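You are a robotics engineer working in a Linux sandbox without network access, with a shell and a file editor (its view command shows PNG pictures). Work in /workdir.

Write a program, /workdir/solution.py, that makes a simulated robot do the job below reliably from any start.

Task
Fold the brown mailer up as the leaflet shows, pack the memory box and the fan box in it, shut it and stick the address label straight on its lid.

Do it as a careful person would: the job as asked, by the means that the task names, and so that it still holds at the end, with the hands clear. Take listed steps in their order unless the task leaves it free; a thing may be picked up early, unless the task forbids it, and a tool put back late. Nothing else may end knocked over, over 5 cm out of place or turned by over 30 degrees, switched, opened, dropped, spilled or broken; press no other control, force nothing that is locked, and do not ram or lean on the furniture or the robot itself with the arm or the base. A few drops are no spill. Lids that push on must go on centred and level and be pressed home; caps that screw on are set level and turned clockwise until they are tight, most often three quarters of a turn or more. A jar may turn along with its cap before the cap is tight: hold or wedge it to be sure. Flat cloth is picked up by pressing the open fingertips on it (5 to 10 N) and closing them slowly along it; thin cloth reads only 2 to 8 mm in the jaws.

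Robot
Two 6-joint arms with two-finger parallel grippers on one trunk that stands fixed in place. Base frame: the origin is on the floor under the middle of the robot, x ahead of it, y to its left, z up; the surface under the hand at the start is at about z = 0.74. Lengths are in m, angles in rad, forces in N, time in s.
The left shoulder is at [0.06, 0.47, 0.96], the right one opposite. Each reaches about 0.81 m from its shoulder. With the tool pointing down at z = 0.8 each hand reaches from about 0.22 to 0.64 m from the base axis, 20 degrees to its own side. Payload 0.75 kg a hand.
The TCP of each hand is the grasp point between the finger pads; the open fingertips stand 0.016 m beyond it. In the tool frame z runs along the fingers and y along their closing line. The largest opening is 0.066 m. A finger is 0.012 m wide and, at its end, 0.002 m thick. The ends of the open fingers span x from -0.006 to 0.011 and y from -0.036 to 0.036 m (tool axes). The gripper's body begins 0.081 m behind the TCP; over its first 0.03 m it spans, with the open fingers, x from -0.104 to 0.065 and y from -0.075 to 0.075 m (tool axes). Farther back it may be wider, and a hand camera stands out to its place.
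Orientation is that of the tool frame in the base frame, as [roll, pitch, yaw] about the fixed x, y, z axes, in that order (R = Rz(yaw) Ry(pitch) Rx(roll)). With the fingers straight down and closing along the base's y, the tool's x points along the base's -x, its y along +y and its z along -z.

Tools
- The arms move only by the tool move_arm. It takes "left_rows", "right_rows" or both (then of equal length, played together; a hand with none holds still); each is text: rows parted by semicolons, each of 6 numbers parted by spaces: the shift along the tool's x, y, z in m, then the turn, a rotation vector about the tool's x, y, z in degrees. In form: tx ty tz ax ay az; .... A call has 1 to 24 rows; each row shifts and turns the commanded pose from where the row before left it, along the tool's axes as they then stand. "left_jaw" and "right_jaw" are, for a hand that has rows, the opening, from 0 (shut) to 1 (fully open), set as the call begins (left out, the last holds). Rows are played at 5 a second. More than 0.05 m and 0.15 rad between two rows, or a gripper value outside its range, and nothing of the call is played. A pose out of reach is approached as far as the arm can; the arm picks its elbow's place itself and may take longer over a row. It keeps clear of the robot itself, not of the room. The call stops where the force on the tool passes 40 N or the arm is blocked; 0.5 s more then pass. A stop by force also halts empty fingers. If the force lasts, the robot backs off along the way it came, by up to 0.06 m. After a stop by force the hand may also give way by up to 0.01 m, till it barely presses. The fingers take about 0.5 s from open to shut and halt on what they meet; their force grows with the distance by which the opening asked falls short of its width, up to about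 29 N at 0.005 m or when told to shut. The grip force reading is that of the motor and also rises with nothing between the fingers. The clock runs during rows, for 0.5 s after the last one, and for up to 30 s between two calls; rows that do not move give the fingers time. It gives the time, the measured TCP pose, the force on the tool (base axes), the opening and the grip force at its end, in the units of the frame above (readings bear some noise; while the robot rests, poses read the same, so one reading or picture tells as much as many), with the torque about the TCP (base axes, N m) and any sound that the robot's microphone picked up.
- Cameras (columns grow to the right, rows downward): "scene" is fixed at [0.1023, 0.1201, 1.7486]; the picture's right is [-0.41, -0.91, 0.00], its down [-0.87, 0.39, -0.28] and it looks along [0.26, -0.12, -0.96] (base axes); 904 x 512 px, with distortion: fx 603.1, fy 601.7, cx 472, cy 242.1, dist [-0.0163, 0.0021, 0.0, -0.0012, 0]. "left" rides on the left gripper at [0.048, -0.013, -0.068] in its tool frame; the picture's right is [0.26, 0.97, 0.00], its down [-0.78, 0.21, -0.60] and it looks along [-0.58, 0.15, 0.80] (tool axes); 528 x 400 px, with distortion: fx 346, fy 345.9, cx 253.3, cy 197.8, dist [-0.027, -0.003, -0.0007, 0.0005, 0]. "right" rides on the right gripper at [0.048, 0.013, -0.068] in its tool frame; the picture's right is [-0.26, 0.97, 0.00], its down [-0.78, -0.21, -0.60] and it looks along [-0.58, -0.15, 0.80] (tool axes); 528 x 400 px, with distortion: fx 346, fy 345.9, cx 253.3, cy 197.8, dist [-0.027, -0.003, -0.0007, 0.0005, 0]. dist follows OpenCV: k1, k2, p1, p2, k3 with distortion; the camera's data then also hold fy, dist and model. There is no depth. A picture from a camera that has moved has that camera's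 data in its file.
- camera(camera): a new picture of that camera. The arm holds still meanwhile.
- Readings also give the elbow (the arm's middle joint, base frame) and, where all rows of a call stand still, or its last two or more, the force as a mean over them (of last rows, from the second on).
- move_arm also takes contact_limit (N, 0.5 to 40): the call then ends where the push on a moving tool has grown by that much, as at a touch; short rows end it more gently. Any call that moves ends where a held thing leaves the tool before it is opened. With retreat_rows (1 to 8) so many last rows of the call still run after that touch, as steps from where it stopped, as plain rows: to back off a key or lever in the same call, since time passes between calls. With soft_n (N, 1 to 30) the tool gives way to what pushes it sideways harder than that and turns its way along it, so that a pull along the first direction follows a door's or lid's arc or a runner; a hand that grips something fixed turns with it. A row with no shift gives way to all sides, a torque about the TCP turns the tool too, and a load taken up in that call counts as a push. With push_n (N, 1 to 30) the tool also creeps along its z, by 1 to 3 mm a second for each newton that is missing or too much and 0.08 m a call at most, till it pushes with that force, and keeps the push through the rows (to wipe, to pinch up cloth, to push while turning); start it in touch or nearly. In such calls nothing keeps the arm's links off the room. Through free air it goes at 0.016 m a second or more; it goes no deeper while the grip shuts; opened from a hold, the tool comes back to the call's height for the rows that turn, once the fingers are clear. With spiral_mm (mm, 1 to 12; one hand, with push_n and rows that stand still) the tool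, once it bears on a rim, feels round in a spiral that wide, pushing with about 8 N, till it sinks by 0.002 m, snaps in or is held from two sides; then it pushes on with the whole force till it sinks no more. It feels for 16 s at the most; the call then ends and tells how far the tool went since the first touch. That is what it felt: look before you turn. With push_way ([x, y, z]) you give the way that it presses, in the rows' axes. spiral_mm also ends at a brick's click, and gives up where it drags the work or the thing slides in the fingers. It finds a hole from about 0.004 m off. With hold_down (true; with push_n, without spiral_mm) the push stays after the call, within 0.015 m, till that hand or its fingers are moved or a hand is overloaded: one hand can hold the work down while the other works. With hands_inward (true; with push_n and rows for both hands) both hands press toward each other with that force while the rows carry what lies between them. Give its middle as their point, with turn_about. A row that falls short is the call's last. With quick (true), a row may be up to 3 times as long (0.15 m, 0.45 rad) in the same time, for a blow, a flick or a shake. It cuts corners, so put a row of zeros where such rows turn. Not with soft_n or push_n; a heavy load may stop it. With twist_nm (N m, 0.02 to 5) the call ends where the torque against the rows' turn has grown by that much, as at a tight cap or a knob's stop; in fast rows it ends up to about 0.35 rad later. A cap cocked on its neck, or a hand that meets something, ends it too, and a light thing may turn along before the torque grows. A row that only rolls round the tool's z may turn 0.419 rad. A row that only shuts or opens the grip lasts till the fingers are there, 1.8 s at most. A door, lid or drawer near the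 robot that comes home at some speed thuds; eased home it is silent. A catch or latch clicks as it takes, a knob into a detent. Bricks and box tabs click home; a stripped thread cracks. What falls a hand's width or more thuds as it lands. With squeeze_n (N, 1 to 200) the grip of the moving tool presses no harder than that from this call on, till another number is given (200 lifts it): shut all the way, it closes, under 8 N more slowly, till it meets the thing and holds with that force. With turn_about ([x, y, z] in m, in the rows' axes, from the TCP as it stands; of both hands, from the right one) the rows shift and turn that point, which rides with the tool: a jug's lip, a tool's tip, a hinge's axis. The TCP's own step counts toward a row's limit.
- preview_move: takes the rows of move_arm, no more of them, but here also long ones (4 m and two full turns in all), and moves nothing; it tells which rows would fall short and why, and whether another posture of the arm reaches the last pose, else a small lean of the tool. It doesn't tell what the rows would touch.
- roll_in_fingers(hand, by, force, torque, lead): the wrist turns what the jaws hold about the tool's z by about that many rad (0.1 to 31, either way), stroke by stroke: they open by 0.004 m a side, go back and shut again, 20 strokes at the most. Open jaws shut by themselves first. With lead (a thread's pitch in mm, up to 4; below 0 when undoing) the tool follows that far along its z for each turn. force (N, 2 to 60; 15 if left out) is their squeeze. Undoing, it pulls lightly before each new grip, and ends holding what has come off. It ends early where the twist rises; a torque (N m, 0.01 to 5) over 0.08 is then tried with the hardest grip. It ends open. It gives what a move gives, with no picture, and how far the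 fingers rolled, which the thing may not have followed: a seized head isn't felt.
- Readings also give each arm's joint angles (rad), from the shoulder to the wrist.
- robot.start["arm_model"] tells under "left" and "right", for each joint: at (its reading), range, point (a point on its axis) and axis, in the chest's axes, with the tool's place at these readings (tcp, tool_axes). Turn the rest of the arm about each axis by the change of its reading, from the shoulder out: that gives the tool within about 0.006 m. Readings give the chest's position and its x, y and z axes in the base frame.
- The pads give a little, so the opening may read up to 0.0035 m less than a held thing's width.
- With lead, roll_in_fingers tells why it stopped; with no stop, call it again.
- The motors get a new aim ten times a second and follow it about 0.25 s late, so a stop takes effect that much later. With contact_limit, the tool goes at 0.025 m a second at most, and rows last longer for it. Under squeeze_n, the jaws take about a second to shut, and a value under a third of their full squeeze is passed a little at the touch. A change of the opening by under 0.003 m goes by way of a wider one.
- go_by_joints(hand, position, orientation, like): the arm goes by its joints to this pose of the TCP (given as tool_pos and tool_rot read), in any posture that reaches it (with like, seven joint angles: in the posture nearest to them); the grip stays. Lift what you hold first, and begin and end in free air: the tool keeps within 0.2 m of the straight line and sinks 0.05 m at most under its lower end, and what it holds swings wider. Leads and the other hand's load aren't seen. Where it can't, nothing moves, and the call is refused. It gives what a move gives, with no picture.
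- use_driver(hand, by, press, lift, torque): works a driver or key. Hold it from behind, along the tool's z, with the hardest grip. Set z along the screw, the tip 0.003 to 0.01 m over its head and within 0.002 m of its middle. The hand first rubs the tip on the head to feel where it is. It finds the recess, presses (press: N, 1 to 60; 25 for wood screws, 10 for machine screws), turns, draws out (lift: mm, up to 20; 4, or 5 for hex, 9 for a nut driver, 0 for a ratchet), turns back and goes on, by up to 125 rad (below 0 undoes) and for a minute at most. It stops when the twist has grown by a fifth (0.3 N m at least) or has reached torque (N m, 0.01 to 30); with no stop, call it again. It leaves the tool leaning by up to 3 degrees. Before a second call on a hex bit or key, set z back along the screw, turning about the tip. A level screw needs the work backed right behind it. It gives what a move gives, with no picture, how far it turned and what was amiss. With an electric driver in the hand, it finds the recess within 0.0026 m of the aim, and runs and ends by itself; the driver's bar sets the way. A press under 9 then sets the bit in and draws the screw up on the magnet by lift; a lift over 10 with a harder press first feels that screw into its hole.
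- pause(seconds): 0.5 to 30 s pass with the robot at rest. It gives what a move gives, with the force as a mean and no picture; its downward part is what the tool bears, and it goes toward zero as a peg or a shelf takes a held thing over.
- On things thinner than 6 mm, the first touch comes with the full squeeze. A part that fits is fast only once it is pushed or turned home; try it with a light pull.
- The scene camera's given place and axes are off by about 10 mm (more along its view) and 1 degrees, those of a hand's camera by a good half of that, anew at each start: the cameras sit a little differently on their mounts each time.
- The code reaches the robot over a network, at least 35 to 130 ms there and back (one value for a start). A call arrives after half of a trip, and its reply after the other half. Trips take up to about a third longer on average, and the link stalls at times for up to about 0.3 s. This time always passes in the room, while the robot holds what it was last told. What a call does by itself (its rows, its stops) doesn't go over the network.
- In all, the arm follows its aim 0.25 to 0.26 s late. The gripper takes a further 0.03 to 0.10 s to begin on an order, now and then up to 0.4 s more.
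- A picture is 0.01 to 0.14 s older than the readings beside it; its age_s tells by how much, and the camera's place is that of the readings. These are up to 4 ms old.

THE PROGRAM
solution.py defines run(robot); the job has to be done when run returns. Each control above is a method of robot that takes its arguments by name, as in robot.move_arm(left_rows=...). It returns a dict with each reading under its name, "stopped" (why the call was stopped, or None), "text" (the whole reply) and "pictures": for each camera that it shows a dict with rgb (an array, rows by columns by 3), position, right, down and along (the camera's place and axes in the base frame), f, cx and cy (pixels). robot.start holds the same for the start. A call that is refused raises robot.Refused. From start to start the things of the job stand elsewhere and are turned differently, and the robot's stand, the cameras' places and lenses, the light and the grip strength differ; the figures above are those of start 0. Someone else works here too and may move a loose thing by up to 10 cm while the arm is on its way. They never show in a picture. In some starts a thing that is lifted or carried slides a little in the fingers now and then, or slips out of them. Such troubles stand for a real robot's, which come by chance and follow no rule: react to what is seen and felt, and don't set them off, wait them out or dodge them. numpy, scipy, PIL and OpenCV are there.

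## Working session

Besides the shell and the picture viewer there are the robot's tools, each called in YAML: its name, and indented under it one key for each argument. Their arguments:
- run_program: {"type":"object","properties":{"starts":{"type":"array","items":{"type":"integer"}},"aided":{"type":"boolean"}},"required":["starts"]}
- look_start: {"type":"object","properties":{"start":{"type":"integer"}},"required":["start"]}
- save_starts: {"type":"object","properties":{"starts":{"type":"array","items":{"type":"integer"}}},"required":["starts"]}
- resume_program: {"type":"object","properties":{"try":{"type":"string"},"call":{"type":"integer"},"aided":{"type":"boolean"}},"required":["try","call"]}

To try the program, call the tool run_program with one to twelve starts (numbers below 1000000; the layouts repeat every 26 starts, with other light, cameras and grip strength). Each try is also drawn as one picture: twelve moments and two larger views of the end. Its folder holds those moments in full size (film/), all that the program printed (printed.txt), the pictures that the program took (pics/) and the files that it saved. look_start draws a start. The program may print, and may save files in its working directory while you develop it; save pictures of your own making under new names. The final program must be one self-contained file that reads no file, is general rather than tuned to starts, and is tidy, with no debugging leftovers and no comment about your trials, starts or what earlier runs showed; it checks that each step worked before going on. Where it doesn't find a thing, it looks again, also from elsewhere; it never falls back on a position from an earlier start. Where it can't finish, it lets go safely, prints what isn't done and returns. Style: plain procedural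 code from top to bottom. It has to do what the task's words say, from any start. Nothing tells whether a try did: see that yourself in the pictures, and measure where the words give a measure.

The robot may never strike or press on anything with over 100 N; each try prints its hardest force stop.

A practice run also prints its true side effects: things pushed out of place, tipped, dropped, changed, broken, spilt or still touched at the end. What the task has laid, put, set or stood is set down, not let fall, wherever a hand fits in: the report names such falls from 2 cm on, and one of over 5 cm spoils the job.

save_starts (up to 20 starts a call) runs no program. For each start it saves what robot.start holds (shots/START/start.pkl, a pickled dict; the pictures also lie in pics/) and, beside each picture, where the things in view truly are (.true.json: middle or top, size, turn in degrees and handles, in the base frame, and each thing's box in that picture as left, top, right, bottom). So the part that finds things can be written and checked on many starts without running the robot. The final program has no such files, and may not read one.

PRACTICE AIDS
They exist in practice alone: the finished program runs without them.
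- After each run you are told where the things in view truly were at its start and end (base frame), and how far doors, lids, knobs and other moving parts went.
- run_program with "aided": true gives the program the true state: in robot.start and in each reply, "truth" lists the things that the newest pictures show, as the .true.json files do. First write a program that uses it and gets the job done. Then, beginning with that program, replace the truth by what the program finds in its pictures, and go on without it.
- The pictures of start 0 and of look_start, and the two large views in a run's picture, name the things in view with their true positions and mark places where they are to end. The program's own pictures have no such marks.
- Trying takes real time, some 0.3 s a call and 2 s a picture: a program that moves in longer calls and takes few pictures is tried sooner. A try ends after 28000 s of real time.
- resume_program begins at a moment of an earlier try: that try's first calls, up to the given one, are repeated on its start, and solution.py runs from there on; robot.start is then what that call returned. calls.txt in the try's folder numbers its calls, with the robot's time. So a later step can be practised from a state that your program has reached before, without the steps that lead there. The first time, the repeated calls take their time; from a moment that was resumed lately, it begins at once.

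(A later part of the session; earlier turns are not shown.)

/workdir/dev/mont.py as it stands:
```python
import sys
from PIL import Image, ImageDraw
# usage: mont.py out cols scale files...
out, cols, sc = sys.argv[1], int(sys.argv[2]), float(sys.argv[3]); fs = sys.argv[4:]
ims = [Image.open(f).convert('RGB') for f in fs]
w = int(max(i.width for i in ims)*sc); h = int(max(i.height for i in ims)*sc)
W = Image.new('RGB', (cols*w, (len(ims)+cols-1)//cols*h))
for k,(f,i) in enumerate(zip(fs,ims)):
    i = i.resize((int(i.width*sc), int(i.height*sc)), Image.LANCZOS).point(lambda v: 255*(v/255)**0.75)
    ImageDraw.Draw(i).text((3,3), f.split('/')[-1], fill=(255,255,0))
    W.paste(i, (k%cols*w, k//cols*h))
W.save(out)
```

View /tmp/a.png

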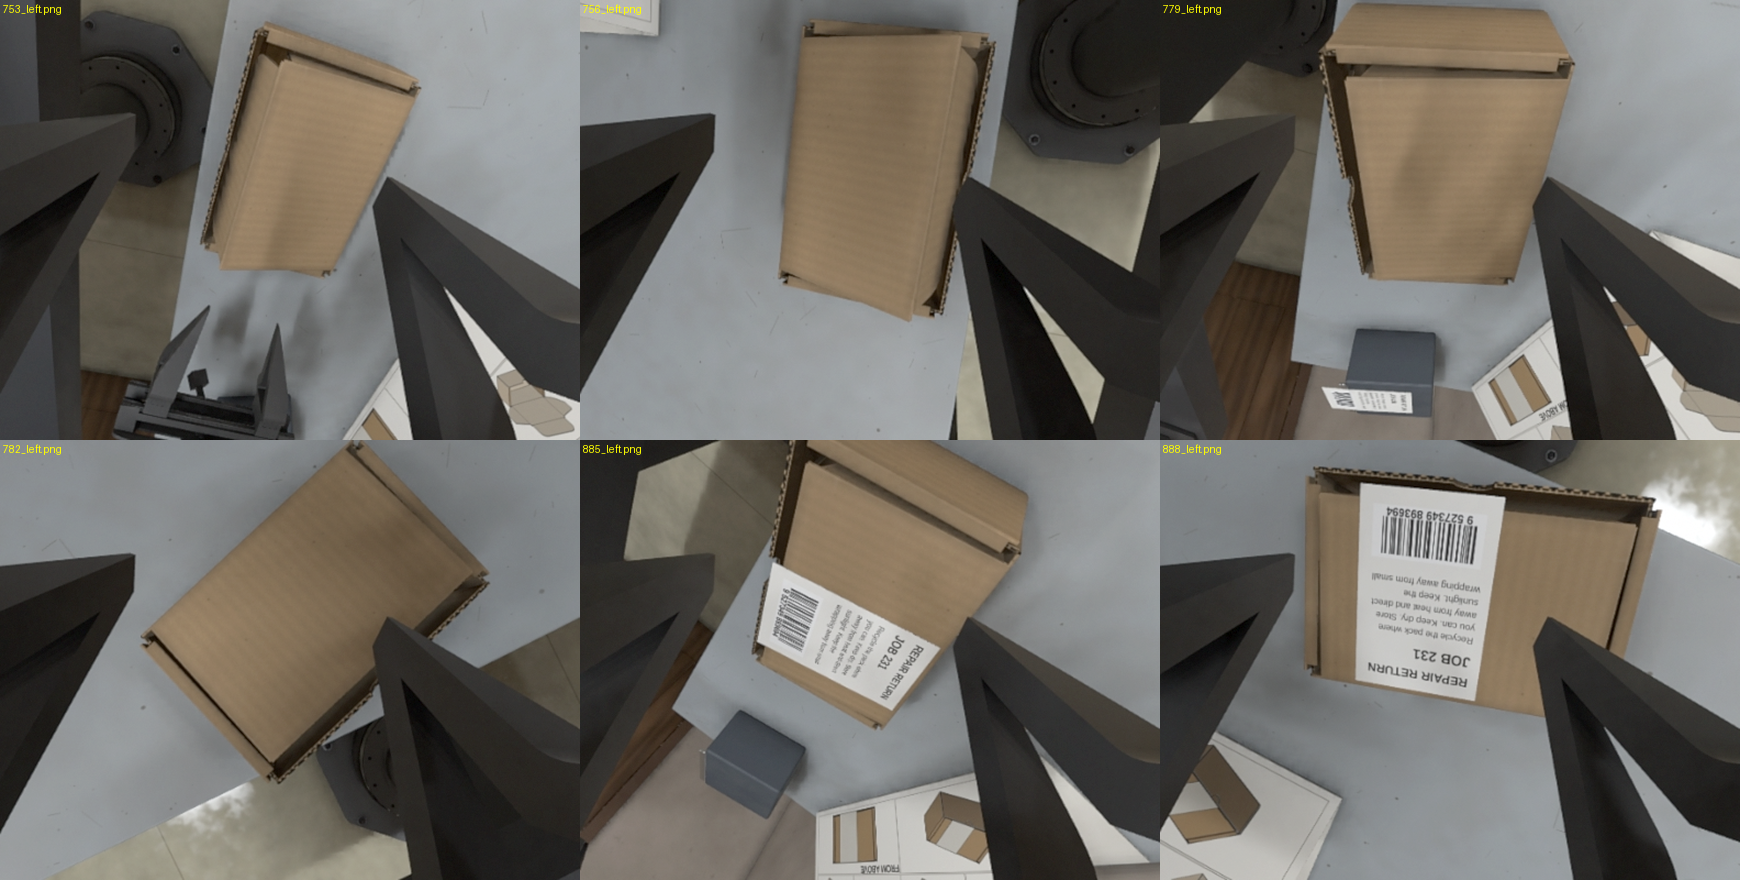

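```bash
cd /workdir && cat > /tmp/pk.py <<'E'
import glob,os,cv2,numpy as np,re
tiles=[]
for d in sorted(glob.glob('runs/09[126]_start*')):
    fs=sorted(glob.glob(d+'/pics/*_left.png'),key=lambda f:int(os.path.basename(f).split('_')[0]))
    rs=sorted(glob.glob(d+'/pics/*_right.png'),key=lambda f:int(os.path.basename(f).split('_')[0]))
    n=int(os.path.basename(rs[-1]).split('_')[0])
    fs=[f for f in fs if int(os.path.basename(f).split('_')[0])<n]
    s=int(d.split('start')[1])
    k={285:-11,295:-9}.get(s,-7)
    im=cv2.resize(cv2.imread(fs[k]),None,fx=.55,fy=.55,interpolation=cv2.INTER_AREA)
    cv2.putText(im,'%d %s'%(s,os.path.basename(fs[k])[:4]),(3,16),0,.55,(0,255,255),2)
    tiles.append(im)
cv2.imwrite('/tmp/a.png',np.vstack([np.hstack(tiles[i:i+6]) for i in range(0,36,6)]))
E
python3 /tmp/pk.py; grep -n "'tuck'\|wing" solution.py | head -20; sed -n 1180,1305p solution.py; sed -n 1556,1579p solution.py
```

```text
441:    'tuck': ('lid', (0, 234), 90,
451:            ('wing', 'lid', [(82, 127), (92, 128.6), (102, 133), (112.1, 140.4), (122.1, 150.4), (133.5, 164),
735:    drawing = np.zeros((10 * r + 5, 10 * r + 5, 2), np.float32)
737:        fill(drawing, 5 * (np.array(outline) / cell + r) + 2, colour)
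738:    drawing = cv2.resize(drawing, (2 * r + 1,) * 2, interpolation=cv2.INTER_AREA)
739:    drawing = contrast(drawing, np.ones_like(drawing[..., 0]))
751:        turned = cv2.warpAffine(drawing, cv2.getRotationMatrix2D((r, r), -float(angle), 1), (2 * r + 1,) * 2)
753:        likeness = score / np.linalg.norm(turned) / np.linalg.norm(drawing)
759:def search(views, name, near, reach, swing=180):
760:    score, rough = match(views, name, near, reach, np.arange(-swing, swing + 1, 6), 3)
870:# ---------------------------------------------------------------- following the mailer
1202:                 if min(map(clearances(L, [posture(L, pose @ hold)]).get, ('lid', 'tuck'))) > 28), None)
1423:            if yaw < 215 or creases['left wing'] > 20:
1581:    def swing(first, last, count):
1587:    swing(95 - tilt, 90, 5)
1589:    swing(95, 151, 12)
1591:    swing(143, 87, 11)
1625:    """The shut fingers push the lid over by its wing, then bear on the back wall itself."""
1626:    def by_wing(angle):
1628:        edge = apply(panel({**creases, 'back': angle}, 'left wing'), (-116, 216.5, 0))
def easy(hand, T, name):
    return posture(hand, T)[4] > 0 and ease(hand, [behind(T, 45), T], 66, [name, 'other arm']) > 2


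# Where a box is hard to get at, the jaws may stand a little turned or leaning; they bring it into line as they shut.
SLANTS = [np.eye(4), turn(UP, 10), turn(UP, -10),
          *[shift(0, 0, 3) @ turn((1, 0, 0), lean, (0, 0, 10)) for lean in (7, -7)]]
HOLDS = [tool((along, 0, 6), roll, tilt)
         for along in (0, 18, -18) for tilt in (0, 15, -15, 32, -32, 48, -48) for roll in (0, 180)]
MIDDLE = spot(310, 30, 0)
PLACES = sorted((spot(*place) for place in product(range(250, 580, 15), range(-330, 160, 15),
                                                   (90, 60, 120, 30, 150, 0))), key=lambda T: apart(T, MIDDLE))


def grasps(hand, name, pose, holds=HOLDS, slants=SLANTS):
    """The ways in which a hand can take a box across its width: the box's slant, and the hand in the box's frame."""
    return ((slant, hold) for slant in slants for hold in holds if easy(hand, pose @ slant @ hold, name))


def packing_hold(name, pose):
    """A hold that fits into the tray and keeps the left arm well off the upright lid, if there is one."""
    return next((hold for _, hold in grasps(L, name, pose, HOLDS[:6], SLANTS[:1])
                 if min(map(clearances(L, [posture(L, pose @ hold)]).get, ('lid', 'tuck'))) > 28), None)


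def confirm(hand, name, pose, within, likeness):
    """Checks in the hand's own picture that a box is where it is thought to be."""
    views, turns = [picture(hand)], np.arange(-6, 7, 2)
    score, seen = match(views, name, pose, (30, 4), turns, 2)
    return score > max(likeness, 0.7 * match(views, name, pose, 30, turns, 2)[0]) and apart(pose, seen) < within


def in_hand(hand, name):
    return abs(width(hand) - np.ptp(SHAPES[name][:, 1])) < 5


def take_box(hand, name, slant, hold):
    T = things[name] @ slant @ hold
    travel(hand, behind(T, 45), 66)
    if not confirm(hand, name, things[name], 15, 0.13):
        raise Failed('the %s is not where it was' % name)
    settle(hand, behind(T, 27), 1.5)
    move(hand, behind(aim(hand), -27), step=7)
    if apply(inv(T), where(hand)[:3, 3])[2] < -7:
        raise Failed('the fingers do not get round the ' + name)
    settle(hand, T, 2)
    grip(hand, 0)
    if not in_hand(hand, name):
        raise Failed('the %s is not in the hand' % name)
    move(hand, above(T, 22), step=8)
    arm[hand]['load'] = apply(inv(hold), SHAPES[name])


def set_down(hand, name, hold, place):
    arm[hand]['load'] = np.zeros((0, 3))
    note(name, above(level(place), place[2, 3]))
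    settle(hand, above(place @ hold, 6))
    move(hand, above(aim(hand), -6), step=3)
    grip(hand, width(hand) + 8)
    move(hand, behind(aim(hand), 45), step=12)


def bring_box(hand, name, slant, hold, pose, exactly=False):
    """Takes a box through the air to a pose. If it does not get there it is laid back, to be taken afresh."""
    lying = things[name]
    take_box(hand, name, slant, hold)
    with suppress(Failed):
        travel(hand, pose @ hold)
        if in_hand(hand, name) and (not exactly or confirm(hand, name, where(hand) @ inv(hold), 13, 0.05)):
            return
    if in_hand(hand, name):
        travel(hand, above(lying @ slant @ hold, 30))
        set_down(hand, name, hold, lying @ slant)
        note(name, lying)
    raise Failed('the %s slipped in the fingers' % name)


def free(name, places, margin):
    """Those of the places where a box lies on the table and keeps off all else."""
    taken = [planes for key, planes in obstacles.items() if key != name]
    taken += [planes @ inv(placed(key)) for key, planes in BODIES.items()]
    for place in places:
        points = apply(place, SHAPES[name])
        if on_table(points) and all(outside(points, planes).min() > margin for planes in taken):
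            yield place


def draw_out(name):
    """Drags a box that lies too hemmed in for the jaws a little toward the robot, the fingertips pressed on it."""
    top = apply(things[name], (0, 0, SHAPES[name][:, 2].max()))
    ends = [shift(-40, across, 0) @ things[name] for across in (0, 25, -25)]
    for end, hand, tilt in product(free(name, ends, 6), (R, L), (25, 38, 50)):
        toward, way = heading(top - SHOULDER[hand]), (end - things[name])[:3, 3]
        T = tool(top - 0.2 * way + 2 * UP, toward + 180, tilt, toward)
        if ease(hand, [above(T, 25), T, make(way) @ T], 12, [name, 'other arm']) > 5:
            park(OTHER[hand])
            travel(hand, above(T, 25), 12)
            slide(hand, T, way, 9)
            note(name, end)
            locate(hand, name)
            return
    raise Failed('no hand reaches the ' + name)


def shift_box(hand, name, suits):
    """Lays a box at the first free place that suits and that the hand can bring it to; tells whether there is one."""
    if any(grasps(hand, name, things[name])) and not locate(hand, name):
        return True
    ways = list(grasps(hand, name, things[name]))
    ways = [way for i, way in enumerate(ways) if not any(way[1] is hold for _, hold in ways[:i])]
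    for place in filter(suits, islice(free(name, PLACES, 22), 600 if ways else 0)):
        for (slant, hold), end in product(ways, (place, place @ turn(UP, 180))):
            if easy(hand, end @ hold, name):
                bring_box(hand, name, slant, hold, above(end, 22))
                set_down(hand, name, hold, end)
                return True
    return False


# ---------------------------------------------------------------- holding and moving the mailer

ON_FLAP, ON_LEFT_WALL, ON_RIGHT_WALL = (203, -5, 6), (-80, -5, 74), (81, -8, 74)
TIPPING, PACKING = spot(400, 280, 105), spot(446, 400, -71)
SHUTTING, LABELLING = (375, 235, -97), (388, 168, -68)


def make_room():
    """Lays a box aside if the blank would push it; where there is no room for it, the other box goes first."""
    first = starting_place()
    legs = [([mailer['pose'], first], {}),
            ([first, *blank_route(first, flat_place(410)), flat_place(380)], {'front': 90}),
            ([flat_place(380), left_out()], {'front': 90, 'back': 90})]
    swept = cKDTree(np.vstack([apply(T @ panel({**FLAT, **angles}, name), RIMS[name][0][::3])
                               for stops, angles in legs for T in through(stops, 15, 4) for name in PANELS]))

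    def suits(name, pose, margin):
        return swept.query(apply(pose, SHAPES[name]))[0].min() > margin

    def lay_aside(name, farthest):
        return any(shift_box(hand, name, lambda place: apart(place, MIDDLE) < farthest and suits(name, place, 22))
                   for hand in ((L, R) if things[name][1, 3] > 40 else (R, L)))

    for name, other in permutations(sorted(BOXES, key=lambda name: things[name][1, 3])):
        while not suits(name, things[name], 15):
            with attempt():
                if not lay_aside(name, np.inf) and not lay_aside(other, apart(things[other], MIDDLE) - 30):
                    break
    park(R)
```

View /tmp/a.png

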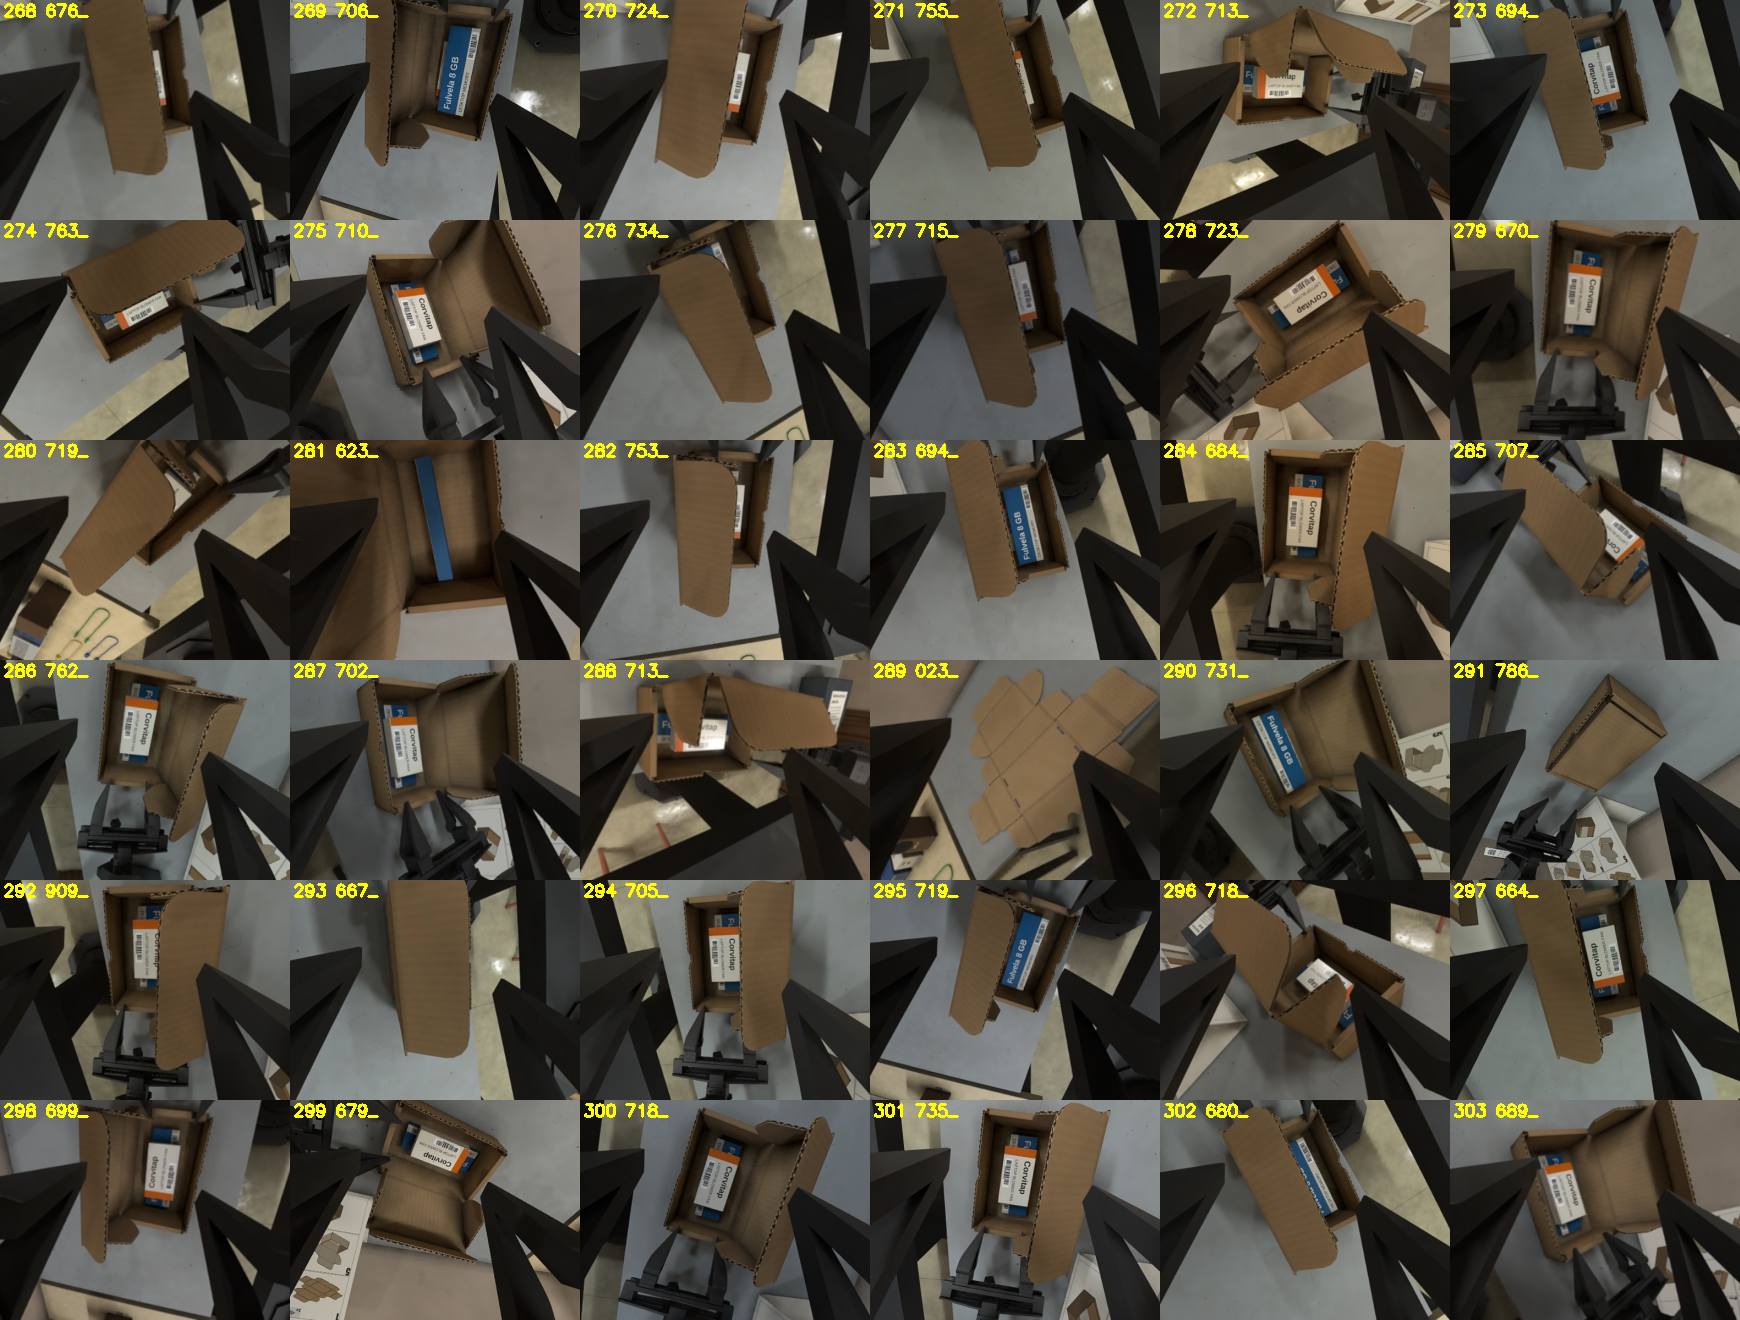

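```bash
cd /workdir; sed -n 2224,2340p solution.py; sed -n 436,456p solution.py; sed -n 660,719p runs/096_start295/calls.txt | awk '{printf "%s %s %s; ", $1,$2,substr($4,1,4)}'; echo; sed -n 791,850p runs/096_start295/calls.txt | awk '{printf "%s %s %s; ", $1,$2,substr($4,1,4)}'; cat dev/b; grep -n "^def " dev/dbg.py
```

```text
def dab(u, v, height=69):
    return mailer['pose'] @ LABEL_PLACE @ tool((u, v, height - 70), 180, 25, 0)


def press_shut():
    """Bears on the front of the lid for a while; tells whether it has gone all the way down."""
    travel(L, dab(-20, -42, 110), 0)
    move(L, dab(-20, -42, 66), step=4)
    bear(L, 8)
    wait(6)
    down = where(L)[2, 3] < 75
    move(L, dab(-20, -42, 100), step=5, press=0 * UP)
    return down


def see_label(*poses):
    """Finds the label near one of these poses."""
    for _ in range(3):
        view = view_of(L, apply(poses[0], solid(oblong(-60, 60, -80, 80), 0)), (220, 270), 12)
        score, seen = max((search([view], 'label', pose, 25, 24) for pose in poses), key=lambda found: found[0])
        if score > LOOKS['label'][1]:
            return seen
    raise Failed('the label is not seen')


def lay_label(fingers):
    """Lowers the label onto the lid, far end first; the left hand holds it there while the right one lets go."""
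    hover, place = above(over_lid(fingers, 50), 22), mailer['pose'] @ LABEL_PLACE
    travel(R, above(hover, 25))
    arm[R]['load'] = np.zeros((0, 3))
    settle(R, hover)
    seen = see_label(*[place @ shift(0, -30, 72) @ turn((-1, 0, 0), droop) @ shift(0, 42, 0)
                       for droop in (32, 26, 38, 20)])
    righting = level(place @ shift(0, 7, 0)) @ inv(level(seen)) @ make((where(R) - hover)[:3, 3] * (1, 1, 0))
    travel(L, behind(dab(0, 20), 90), 0)
    settle(R, righting @ above(hover, -10))
    righting = aim(R) @ inv(above(hover, -10))
    move(R, *[righting @ over_lid(fingers, height) for height in (50, 40, 30, 20, 10, 5)], step=3)
    move(L, dab(0, 20, 80))
    move(L, dab(0, 20), step=4)
    bear(L, 6)
    grip(R, 14)
    move(R, make(-24 * mailer['pose'][:3, 1] + 3 * UP) @ aim(R), step=3)
    move(R, above(aim(R), 40))
    move(L, dab(0, 20, 82), step=5, press=0 * UP)


def press_label():
    """Dabs the label down all over; rubbing would drag the mailer along."""
    for u, count in ((0, 8), (-26, 4), (26, 4)):
        for v in np.linspace(48, -46, count):
            move(L, dab(u, v, 80))
            move(L, *[dab(u, v)] * 3, step=5, press=-6 * UP)
            move(L, dab(u, v, 80), step=7, press=0 * UP)


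def stick_label():
    press_shut()
    stuck = False
    while not stuck:
        with attempt():
            if locate(R, 'feeder'):
                lay_label(peel_label())
                stuck = True
    park(R)
    press_label()


def finish():
    """Presses the lid home once more. The label then shows whether the lid lies level."""
    for _ in range(3):
        down = press_shut()
        look()
        seen = see_label(*[mailer['pose'] @ turn((-1, 0, 0), gape, (0, 56, 70)) @ LABEL_PLACE for gape in (0, 15, 30)])
        if askew(level(seen), mailer['pose']) > 6:
            raise Failed('the label lies askew')
        if down and askew(seen, level(seen)) < 5:
            return
    raise Failed('the lid does not stay down')


# ---------------------------------------------------------------- the job

STEPS = [(find_mailer, 'find the mailer'),
         (find_things, 'find the boxes and the label'),
         (make_room, 'make room for folding'),
         (fold_front, 'fold the front wall'),
         (fold_back, 'fold the back wall'),
         (fold_left_ears, 'fold the left ears'),
         (fold_left_side, 'fold the left side'),
         (fold_right_ears, 'fold the right ears'),
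         (fold_right_side, 'fold the right side'),
         (fold_right_wing, 'fold the right wing'),
         (pack, 'pack the boxes'),
         (shut, 'shut the lid'),
         (push_to_labelling, 'bring the mailer to the label'),
         (stick_label, 'stick the label on'),
         (finish, 'make sure that the lid is down and the label straight')]


def run(robot):
    begin(robot)
    for done, (step, _) in enumerate(STEPS):
        now['tries'] = 12
        try:
            step()
        except (Failed, robot.Refused) as trouble:
            print('Stopped: %s. Not done: %s.' % (trouble, '; '.join(text for _, text in STEPS[done:])))
            for hand in arm:
                take_over(hand)
                back_off(hand)
            break
    for hand in arm:
        with suppress(Failed, robot.Refused):
            park(hand)
    'floor': (None, (0, 0), 0, both_halves([(93.3, -56.5), (93.3, 56.5)])),
    'front': ('floor', (0, -56.5), -90,
              both_halves([(3, -114.3), (8.3, -117.8), (10.8, -124.5), (90, -124.5), (90, -56.5)])),
    'back': ('floor', (0, 56.5), 90, both_halves([(90, 56.5), (90, 124.7)])),
    'lid': ('back', (0, 124.7), 90, both_halves([(82, 124.7), (82, 234)])),
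    'tuck': ('lid', (0, 234), 90,
             both_halves([(77.2, 234), (77.2, 277), (75.7, 284), (71.5, 290.5), (65, 294.8), (58, 296.3)]))}
for side, sign in SIDE.items():
    ear = [(90, 59.5), (139.5, 59.5), (142.5, 62.5), (142.5, 106.4), (118, 120.6), (90, 122.5)]
    for name, parent, outline in (
            ('front ear', 'front', [(u, -v) for u, v in ear[::-1]]),
            ('back ear', 'back', ear),
            ('outer', 'floor', [(93.3, -58), (161.3, -58), (161.3, 58), (93.3, 58)]),
            ('top', side + ' outer', [(161.3, -54), (168.1, -53.7), (168.1, 53.7), (161.3, 54)]),
            ('inner', side + ' top', [(168.1, -53.7), (234, -50.8), (234, 50.8), (168.1, 53.7)]),
            ('wing', 'lid', [(82, 127), (92, 128.6), (102, 133), (112.1, 140.4), (122.1, 150.4), (133.5, 164),
                             (141.5, 175), (141.5, 207.3), (82, 228.4)])):
        PANELS[side + ' ' + name] = (parent, (sign * outline[0][0], 0), 90 - 90 * sign,
                                     [(sign * u, v) for u, v in outline[::sign]])
SLABS = {name: solid(outline, 0, 3) for name, (*_, outline) in PANELS.items()}
FLAT = dict.fromkeys(PANELS, 0.)
660 1338.2 move; 661 1339.2 paus; 662 1339.2 came; 663 1344.4 move; 664 1345.5 paus; 665 1345.5 came; 666 1351.0 move; 667 1353.2 move; 668 1354.9 move; 669 1356.7 move; 670 1358.4 move; 671 1359.2 move; 672 1360.5 move; 673 1362.8 move; 674 1364.0 move; 675 1364.8 move; 676 1366.2 move; 677 1367.9 move; 678 1370.2 move; 679 1371.5 move; 680 1372.8 move; 681 1375.5 move; 682 1378.3 move; 683 1379.5 move; 684 1388.0 paus; 685 1389.6 move; 686 1390.3 move; 687 1392.5 move; 688 1394.6 move; 689 1395.7 go_b; 690 1397.1 move; 691 1398.2 paus; 692 1398.2 came; 693 1403.4 move; 694 1404.4 paus; 695 1404.5 came; 696 1411.3 move; 697 1414.8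 move; 698 1416.2 move; 699 1424.7 paus; 700 1426.9 move; 701 1429.0 move; 702 1431.0 move; 703 1432.0 paus; 704 1432.0 came; 705 1437.1 move; 706 1438.1 paus; 707 1438.2 came; 708 1439.8 go_b; 709 1441.9 move; 710 1443.1 go_b; 711 1445.6 move; 712 1450.8 move; 713 1455.4 move; 714 1456.4 move; 715 1458.8 move; 716 1459.9 paus; 717 1459.9 came; 718 1464.3 move; 719 1465.3 paus; 
#!/bin/bash
# b <last step|-> [rundir:mark ...]: builds solution.py for practice
cd /workdir; cat dev/core.py dev/part_*.py dev/dbg.py > solution.py; [ -f dev/extra.py ] && cat dev/extra.py >> solution.py; echo "LAST = '$1'" >> solution.py; shift
python3 - "$@" >> solution.py <<'P'
import sys,glob,base64,zlib,pickle,os
print('STATE = []')
for a in sys.argv[1:]:
    d,m=a.split(':'); f=sorted(glob.glob(f'runs/{d}/state_{m}.pkl'),key=len)[0]; b=open(f,'rb').read(); print('STATE.append(',base64.b64encode(zlib.compress(b)),')')
    ck=pickle.loads(b)[1]['clock']; rows=[l.split() for l in open(os.path.dirname(f)+'/calls.txt')]; rows=[r for r in rows if r[0].isdigit()]
    print(f,'clock',ck,min([r for r in rows if 'pause' in ' '.join(r)],key=lambda r:abs(float(r[1])-ck))[:3],file=sys.stderr)
P
python3 -c "import ast;ast.parse(open('solution.py').read())"; date +%T
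5:def log(*a, **k):
8:def print(*a, **k): return _print(*a, **k) if k or a[0] == 'FAILED' else log('>>', *a)
9:def force(hand): return np.array(now['reply'][hand + '_ft_force'])
10:def fmt(v): return '(' + ','.join('%.0f' % a for a in v) + ')'
11:def xyw(T): return '(%.1f,%.1f,%.1f)' % (*T[:2, 3], heading(T[:, 0]))
12:def short(n): return ''.join(w[0] for w in n.split())
13:def tell(tag='', hands=(L,)):
16:def news():
27:def tips(h):
29:def snap(c): return now['robot'].camera(camera=c)
41:def develop(hand, picture):
46:def keep(kind, views, **k):
52:def true_thing(n):
54:def gauge():
65:def seen_thing(name, score, pose, views, near=None):
69:def track(views, loose, far=False):
80:def play(joints, *a, **k):
86:def travel(hand, T, *a, **k):
90:def mark(name):
93:def run(robot):
```

```bash
cd /workdir && sed -n 1,125p dev/dbg.py | cut -c1-260; grep -n "^def begin" -A32 solution.py; grep -n "^def slide\b\|^def slide(" -A16 solution.py; grep -n "^def bear" -A8 solution.py; grep -n "^def move(" -A22 solution.py
```

```text
import pickle, copy, base64, zlib, time, traceback
np.set_printoptions(precision=1, suppress=True, linewidth=250)
MOCK = False; DATA = []; OVERRIDE = False
def log(*a, **k):
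    with open('log.txt', 'a') as f: print(*a, file=f, **k)
_print = print
def print(*a, **k): return _print(*a, **k) if k or a[0] == 'FAILED' else log('>>', *a)
def force(hand): return np.array(now['reply'][hand + '_ft_force'])
def fmt(v): return '(' + ','.join('%.0f' % a for a in v) + ')'
def xyw(T): return '(%.1f,%.1f,%.1f)' % (*T[:2, 3], heading(T[:, 0]))
def short(n): return ''.join(w[0] for w in n.split())
def tell(tag='', hands=(L,)):
    M = inv(mailer['pose'])
    log(f"  #{now.get('calls',0)} {tag}", *[f"{h[0]}{fmt((M @ where(h))[:3,3])}e{fmt(M[:3,:3] @ (where(h) - aim(h))[:3,3])}F{fmt(M[:3,:3] @ force(h))}w{width(h):.1f}" for h in hands], *news())
def news():
    out = []; told = now.setdefault('told', {})
    if 'T' not in now: return out
    D = inv(mailer['pose']) @ true_thing('brown mailer'); t = now['T']['brown mailer']
    if np.hypot(*D[:2, 3]) > 2.5 or abs(heading(D[:, 0])) > 1.5 or t['tilt'] > 1: out.append('M' + fmt((*D[:2, 3], heading(D[:, 0]))) + 't%d' % t['tilt'])
    for n in PANELS:
        t = now['T'].get('brown mailer ' + TRUE.get(n, n))
        if t and abs(t['now'] - told.get(n, 0)) > 3: told[n] = t['now']; out.append('%s=%.0f' % (short(n), t['now']))
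    t = now['T'].get('address label')
    if t and t['centre'][1] > 0: D = inv(true_thing('brown mailer')) @ true_thing('address label'); out.append('label' + xyw(D) + 'z%.0f t%.0f' % (t['centre'][2] * 1000 - 740, t['tilt']))
    return out
def tips(h):
    T = inv(mailer['pose']) @ where(h); return ' tips z %.1f %.1f' % tuple(apply(T, [(0, -width(h) / 2, 0), (0, width(h) / 2, 0)])[:, 2])
def snap(c): return now['robot'].camera(camera=c)
class Counted:
    def __init__(self, robot): self.robot = robot; self.start = robot.start; self.Refused = robot.Refused
    def __getattr__(self, name):
        def call(**k):
            r = getattr(self.robot, name)(**k); now['calls'] = now.get('calls', 0) + 1; now['clock'] = r.get('clock', now.get('clock'))
            for t in r.get('truth') or []: now.setdefault('T', {})[t['name']] = dict(t, at=now['calls'])
            odd = {a: str(v)[:110] for a, v in r.items() if not a.startswith(('left_', 'right_', 'chest', 'stops so', 'stopped in')) and 'allow a turn' not in a and a not in ('text', 'clock', 'pictures', 'truth') and v}
            if odd and name != 'camera': log('  !!', now['calls'], odd)
            return r
        return call
_develop = develop
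def develop(hand, picture):
    v = _develop(hand, picture); v['call'] = now.get('calls'); v['pic'] = {k: x for k, x in picture.items() if k != 'rgb'}
    v['reply'] = {k: x for k, x in now['reply'].items() if k.startswith(('left_', 'right_'))}; now['shots'] = now.get('shots', 0) + 1
    if not MOCK: v['png'] = cv2.imencode('.png', picture['rgb'])[1]
    return v
def keep(kind, views, **k):
    if MOCK: return
    with open('data.pkl', 'ab') as f:
        pickle.dump(dict(k, kind=kind, views=[{a: v[a] for a in ('hand', 'call', 'pic', 'reply', 'png')} if not v.get('kept') else {'call': v['call']} for v in views], arm=arm, T=now.get('T'), G=now.get('G'), calls=now['calls'],
                         mailer={a: b for a, b in mailer.items() if a != 'frame'}, creases=creases, things=things), f)
    for v in views: v['kept'] = True
def true_thing(n):
    t = now['T'][n]; return now.get('G', np.eye(4)) @ spot(t['centre'][0] * 1000, t['centre'][1] * 1000, t['yaw'])
def gauge():
    if 'T' not in now: return
    A, B = [], []
    for n, (_, p, out, o) in PANELS.items():
        t = now['T'].get('brown mailer ' + TRUE.get(n, n))
        if t and 'ear' not in n and 'wing' not in n: A.append((*p, 0)); B.append(np.array(t['pivot'][:2]) * 1000)
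    M = true_thing('brown mailer'); x = least_squares(lambda x: (apply(M @ spot(*x), A)[:, :2] - B).ravel(), np.zeros(3)).x
    now['G'] = mailer['pose'] @ inv(M @ spot(*x)); log('gauge', xyw(inv(M @ spot(*x)) @ mailer['pose']), x)
TRUE = {'front': 'front wall', 'back': 'back wall', 'tuck': 'tuck flap'}
for s in SIDE: TRUE.update({s + ' outer': s + ' outer wall', s + ' inner': s + ' inner wall', s + ' top': s + ' wall top', s + ' wing': s + ' lid wing'})
TNAME = {'feeder': 'address label', 'label': 'address label', 'leaflet': 'mailer leaflet'}
def seen_thing(name, score, pose, views, near=None):
    n = TNAME.get(name, name); keep('thing', views, name=name, score=score, pose=pose, near=near); t = now.get('T', {}).get(n)
    log(f"  #{now['calls']} seen", name, '%.2f' % score, xyw(pose) if near is None else 'off' + xyw(inv(near) @ pose), *(['err', xyw(inv(true_thing(n) @ shift(0, -96 * (name == 'leaflet'), 0)) @ pose), 'z%.0f t%.0f' % (t['centre'][2] * 1000 - 740, t.get('tilt'
_track = track
def track(views, loose, far=False):
    t0 = time.process_time(); a, P, A = _track(views, loose, far); t0 = time.process_time() - t0; TA = {}; D = None
    if 'T' in now:
        TA = {n: t['now'] for n in PANELS for t in [now['T'].get('brown mailer ' + TRUE.get(n, n))] if t and t['at'] >= views[0]['call']}; M = true_thing('brown mailer'); D = inv(M) @ P
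    dull = [s + p for s in SIDE for p in (' top', ' inner') if creases[s + ' top'] > 75]
    keep('track', views, loose=loose, TA=TA, found=(a, P, A))
    bad = D is not None and (np.hypot(*D[:2, 3]) > 5 or abs(heading(D[:, 0])) > 3 or any(abs(TA[n] - A[n]) > 12 for n in TA if n not in dull) or a < .6)
    log(f"#{now['calls']} look %.2f %.1fs" % (a, t0), 'moved', xyw(inv(mailer['pose']) @ P), *(['err', xyw(D) + 't%d' % now['T']['brown mailer']['tilt']] if D is not None else []),
        *['%s=%.0f' % (short(n), A[n]) + ('/%.0f' % TA[n] if n in TA else '') for n in PANELS if n in loose or n not in dull and (abs(TA.get(n, A[n]) - A[n]) > 4 + 7 * ('ear' in n) or abs(A[n] - creases[n]) > 4)], 'BAD' * bool(bad))
    return (1, M, {**creases, **{n: A[n] for n in loose}, **TA}) if bad and OVERRIDE else (a, P, A)
_play = play
def play(joints, *a, **k):
    for h, Q in joints.items():
        for q in Q:
            if not allowed(q): log('NOT ALLOWED', h, true_pose(h, q)[:3, 3], np.degrees(q)); break
    return _play(joints, *a, **k)
_travel = travel
def travel(hand, T, *a, **k):
    try: return _travel(hand, T, *a, **k)
    except Failed as e:
        q0, q1 = arm[hand]['q'], posture(hand, T); log('NOWAY', e, np.degrees(q0).round(), np.degrees(q1).round(), [{n: round(float(v)) for n, v in clearances(hand, [q]).items() if v < 25} for q in (q0, q1)]); raise
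def mark(name):
    now.setdefault('marks', []).append(name); wait(0.5)
    pickle.dump((arm, {k: v for k, v in now.items() if k not in ('robot',)}, mailer, creases, things, obstacles), open(f'state_{name}.pkl', 'wb')); log('MARK', name, now['calls'], 'clock %.0f cpu %.0f pics' % (now['clock'], time.process_time()), now.get('shots
def run(robot):
    if robot.start['clock'] < 5: begin(Counted(robot))
    else:
        now.update(robot=Counted(robot), clicks=0)
        a, n, *rest = min((pickle.loads(zlib.decompress(base64.b64decode(s))) for s in STATE), key=lambda s: abs(s[1]['clock'] - robot.start['clock']))
        for h in arm: arm[h].update(a[h])
        now.update(n)
        for d, e in zip((mailer, creases, things, obstacles), rest): d.update(e)
        if 'warmth' in mailer: mailer['brown'] = np.float32(mailer['warmth'] + .15 * (4.3 if mailer.pop('warmth') > .5 else 4.7)); creases.update({k: 0. for k in creases if abs(creases[k]) < 6})
    for step, _ in STEPS:
        if step.__name__ in now.get('marks', []): continue
        now['tries'] = {'fold_left_side': 6, 'fold_right_side': 6, 'fold_front': 7, 'fold_right_wing': 4}.get(step.__name__, 10)
        try: step()
        except Exception:
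            log(''.join(traceback.format_exc().splitlines(True)[3:])[-1500:])
            if MOCK: raise
            print('FAILED', step.__name__)
            snap('scene'); return
        if step.__name__ == 'find_mailer': gauge(); log(*[arm[h]['errors'] / SPREAD for h in arm], mailer['brown'])
        mark(step.__name__)
        if step.__name__ == LAST: break
261:def begin(robot):
262-    now.update(robot=robot, reply=robot.start, clicks=0)
263-    for hand in arm:
264-        arm[hand].update(errors=np.zeros(17), load=np.zeros((0, 3)),
265-                         mount=inv(read_pose(hand)) @ stated_pose(robot.start['pictures'][hand]))
266-        take_over(hand)
267-
268-
269-def commands_for(hand, joints, press):
270-    a = arm[hand]
271-    commands = [a['command']]
272-    for q, push in zip(joints, np.linspace(a['press'], press, len(joints) + 1)[1:]):
273-        change = q - a['q'] + give(hand, q, push - a['press'])
274-        a.update(way=np.clip(a['way'] + 300 * change, -1, 1), q=q, press=push)
275-        commands.append(np.clip(q + lag(q, a['way']) + give(hand, q, push), LOW - 0.015, HIGH + 0.015))
276-    a['command'] = commands[-1]
277-    return commands
278-
279-
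280-def rows_through(hand, commands):
281-    poses = [forward(hand, q) for q in commands]
282-    steps = [inv(A) @ B for A, B in zip(poses, poses[1:])]
283-    return [np.r_[step[:3, 3] / 1000, np.degrees(spin_of(step))] for step in steps]
284-
285-
286-def rows_needed(hand, first, last):
287-    count = int(np.abs(last - first).max() / 0.2) + 1
288-    while any(np.linalg.norm(row[:3]) > 0.042 or np.linalg.norm(row[3:]) > 8.2
289-              for row in rows_through(hand, np.linspace(first, last, count + 1))):
290-        count += 1
291-    return count
292-
293-
370:def slide(hand, T, way, newtons):
371-    """Presses the fingertips on a thing at this pose and takes it along over the table."""
372-    move(hand, T, step=6)
373-    bear(hand, newtons)
374-    move(hand, T, press=newtons * (unit(way) / 2 - UP))
375-    move(hand, make(way) @ T, step=8)
376-    bear(hand, 0)
377-    move(hand, above(aim(hand), 40))
378-
379-
380-def home_in(hand, T, within=1, axes=(1, 1, 1)):
381-    """Aims past a pose by as much as the fingertips fall short of it."""
382-    for _ in range(3):
383-        short = (T - where(hand))[:3, 3] * axes
384-        if np.linalg.norm(short) > within:
385-            move(hand, make(np.clip(0.8 * short, -4, 4)) @ aim(hand))
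386-
366:def bear(hand, newtons):
367-    move(hand, aim(hand), aim(hand), aim(hand), press=-newtons * UP)
368-
369-
370-def slide(hand, T, way, newtons):
371-    """Presses the fingertips on a thing at this pose and takes it along over the table."""
372-    move(hand, T, step=6)
373-    bear(hand, newtons)
374-    move(hand, T, press=newtons * (unit(way) / 2 - UP))
356:def move(hand, *poses, step=35, angle=6.3, jaw=None, press=None, **options):
357-    play({hand: follow(hand, through([aim(hand), *poses], step, angle))}, None if jaw is None else {hand: jaw},
358-         None if press is None else {hand: press}, **options)
359-
360-
361-def grip(hand, gap, **options):
362-    move(hand, aim(hand), aim(hand), jaw=gap, **options)
363-    return width(hand)
364-
365-
366-def bear(hand, newtons):
367-    move(hand, aim(hand), aim(hand), aim(hand), press=-newtons * UP)
368-
369-
370-def slide(hand, T, way, newtons):
371-    """Presses the fingertips on a thing at this pose and takes it along over the table."""
372-    move(hand, T, step=6)
373-    bear(hand, newtons)
374-    move(hand, T, press=newtons * (unit(way) / 2 - UP))
375-    move(hand, make(way) @ T, step=8)
376-    bear(hand, 0)
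377-    move(hand, above(aim(hand), 40))
378-
```

```bash
cd /workdir && ls runs/096_start292/pics/*.png | sort -t/ -k4 -n | xargs -n1 basename | tr '\n' ' ' | sed 's/_left.png/L/g; s/_right.png/R/g; s/_scene.png/S/g'; echo; sed -n 1113,1178p solution.py
```

```text
000L 000R 000S 007L 011L 017L 020L 024L 029L 033L 036L 040L 043L 048L 055R 060R 064R 071R 077R 083R 090R 093R 097R 100R 104R 107R 110R 123L 127L 151L 154L 169L 173L 203L 207L 228L 231L 249L 252L 263L 267L 280L 283L 304L 307L 328L 331L 344L 347L 377L 380L 393L 397L 417L 420L 429L 432L 452L 455L 480L 483L 503L 506L 509L 512L 529L 532L 536R 540R 560L 563L 578L 590L 593L 596L 600R 603R 609L 612L 616L 621R 624R 627R 630R 633R 644L 647L 650L 655L 660L 664R 668R 677L 680L 684L 687L 693L 697R 700R 709L 712L 717L 721R 724R 736L 739L 744L 748R 751R 762L 765L 769L 774R 777R 785L 788L 792L 796R 799R 818L 822L 833L 842L 845L 848L 858L 861L 887L 890L 906L 909L 920L 923L 946L 949L 959L 962L 972R 994L 1067L 1070L 1073L 
def note(name, pose):
    things[name] = pose
    obstacles[name] = hull(apply(pose, SHAPES[name]))


def on_table(points, over=0):
    return np.all(np.abs(apply(inv(things['table']), points))[:, :2] < np.add(TABLE_HALF, over))


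def find_leaflet(views):
    """The leaflet's foot gives its distance and turn; its leaning sheet, how far it reaches to the sides."""
    _, foot = match(views, 'leaflet', things['table'] @ spot(40, -240, -90), (18, 75), np.arange(-15, 15.1, 1.5), 3)
    score, sheet = match(views, 'leaflet', foot @ turn((1, 0, 0), 62), (54, 15), [0], 3)
    return score, foot @ shift((inv(foot) @ sheet)[0, 3], 0, 0)


def survey(*names):
    """Looks over the table until all these things are found."""
    names = list(names)
    for hand, places in 2 * ((R, [(470, 60), (450, -90), (420, -240)]), (L, [(440, 100), (430, 260), (400, 450)]),
                             (R, [(330, 0), (540, -60), (330, -220), (500, -340)])):
        park(OTHER[hand])
        places = places + (things['table'][:2, 3] - (500, 130)) / 2
        views = [view_of(hand, area(x, y, 170), (380, 450), 15) for x, y in places]
        middle = spot(430, places[1][1], 0)
        for name in names[:]:
            score, pose = find_leaflet(views) if name == 'leaflet' else search(views, name, middle, 360)
            if score > LOOKS[name][1] and (name == 'leaflet' or on_table(apply(pose, SHAPES[name]), 20)):
                note(name, pose)
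                names.remove(name)
        if not names:
            return
    raise Failed('not found: ' + ', '.join(names))


def locate(hand, name):
    """Looks straight down on a thing; tells whether it still lies where it was thought to."""
    park(OTHER[hand])
    before = things[name]
    view = view_of(hand, apply(before, 1.3 * SHAPES[name]), (230, 280), 8)
    guesses = (before, before @ turn(UP, 180)) if name in BOXES else (before,)
    score, pose = max((search([view], name, guess, 40, 30) for guess in guesses), key=lambda found: found[0])
    if score > LOOKS[name][1]:
        note(name, pose)
        return apart(before, pose) < 25
    survey(name)
    return False


def find_mailer():
    views = calibrate()
    score, things['table'] = match(views, 'table', spot(500, 160, 0), 140, np.arange(-6, 7), 5)
    if score < LOOKS['table'][1]:
        raise Failed('the edges of the table are not seen')
    obstacles['beyond'] = hull(apply(things['table'], solid(oblong(-62, 300, 545, 800), 0, 125)))
    obstacles['wall'] = hull(apply(things['table'], solid(oblong(255, 600, -900, 900), -100, 900)))
    inside = silhouette(views[0], inv(views[0]['over']), FLAT) * views[0]['seen'] > 0
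    mailer['brown'] = np.median(views[0]['brown'][inside])
    mailer['frame'] = shrunk(views[3])


def find_things():
    survey(*SHAPES)


# ---------------------------------------------------------------- carrying the boxes
```

```bash
cd /workdir && python3 dev/mont.py /tmp/a.png 5 0.65 $(for n in 110_right 590_left 600_right 603_right 612_left 621_right 624_right 630_right 633_right 647_left 655_left 664_right 668_right 680_left 697_right 700_right 724_right 751_right 777_right 799_right; do echo runs/096_start292/pics/${n}.png; done); ls runs/096_start292/film
```

```text
00_0s.png
01_56s.png
02_107s.png
03_181s.png
04_296s.png
05_458s.png
06_708s.png
07_877s.png
08_1082s.png
09_1338s.png
10_1649s.png
11_1934s.png
```

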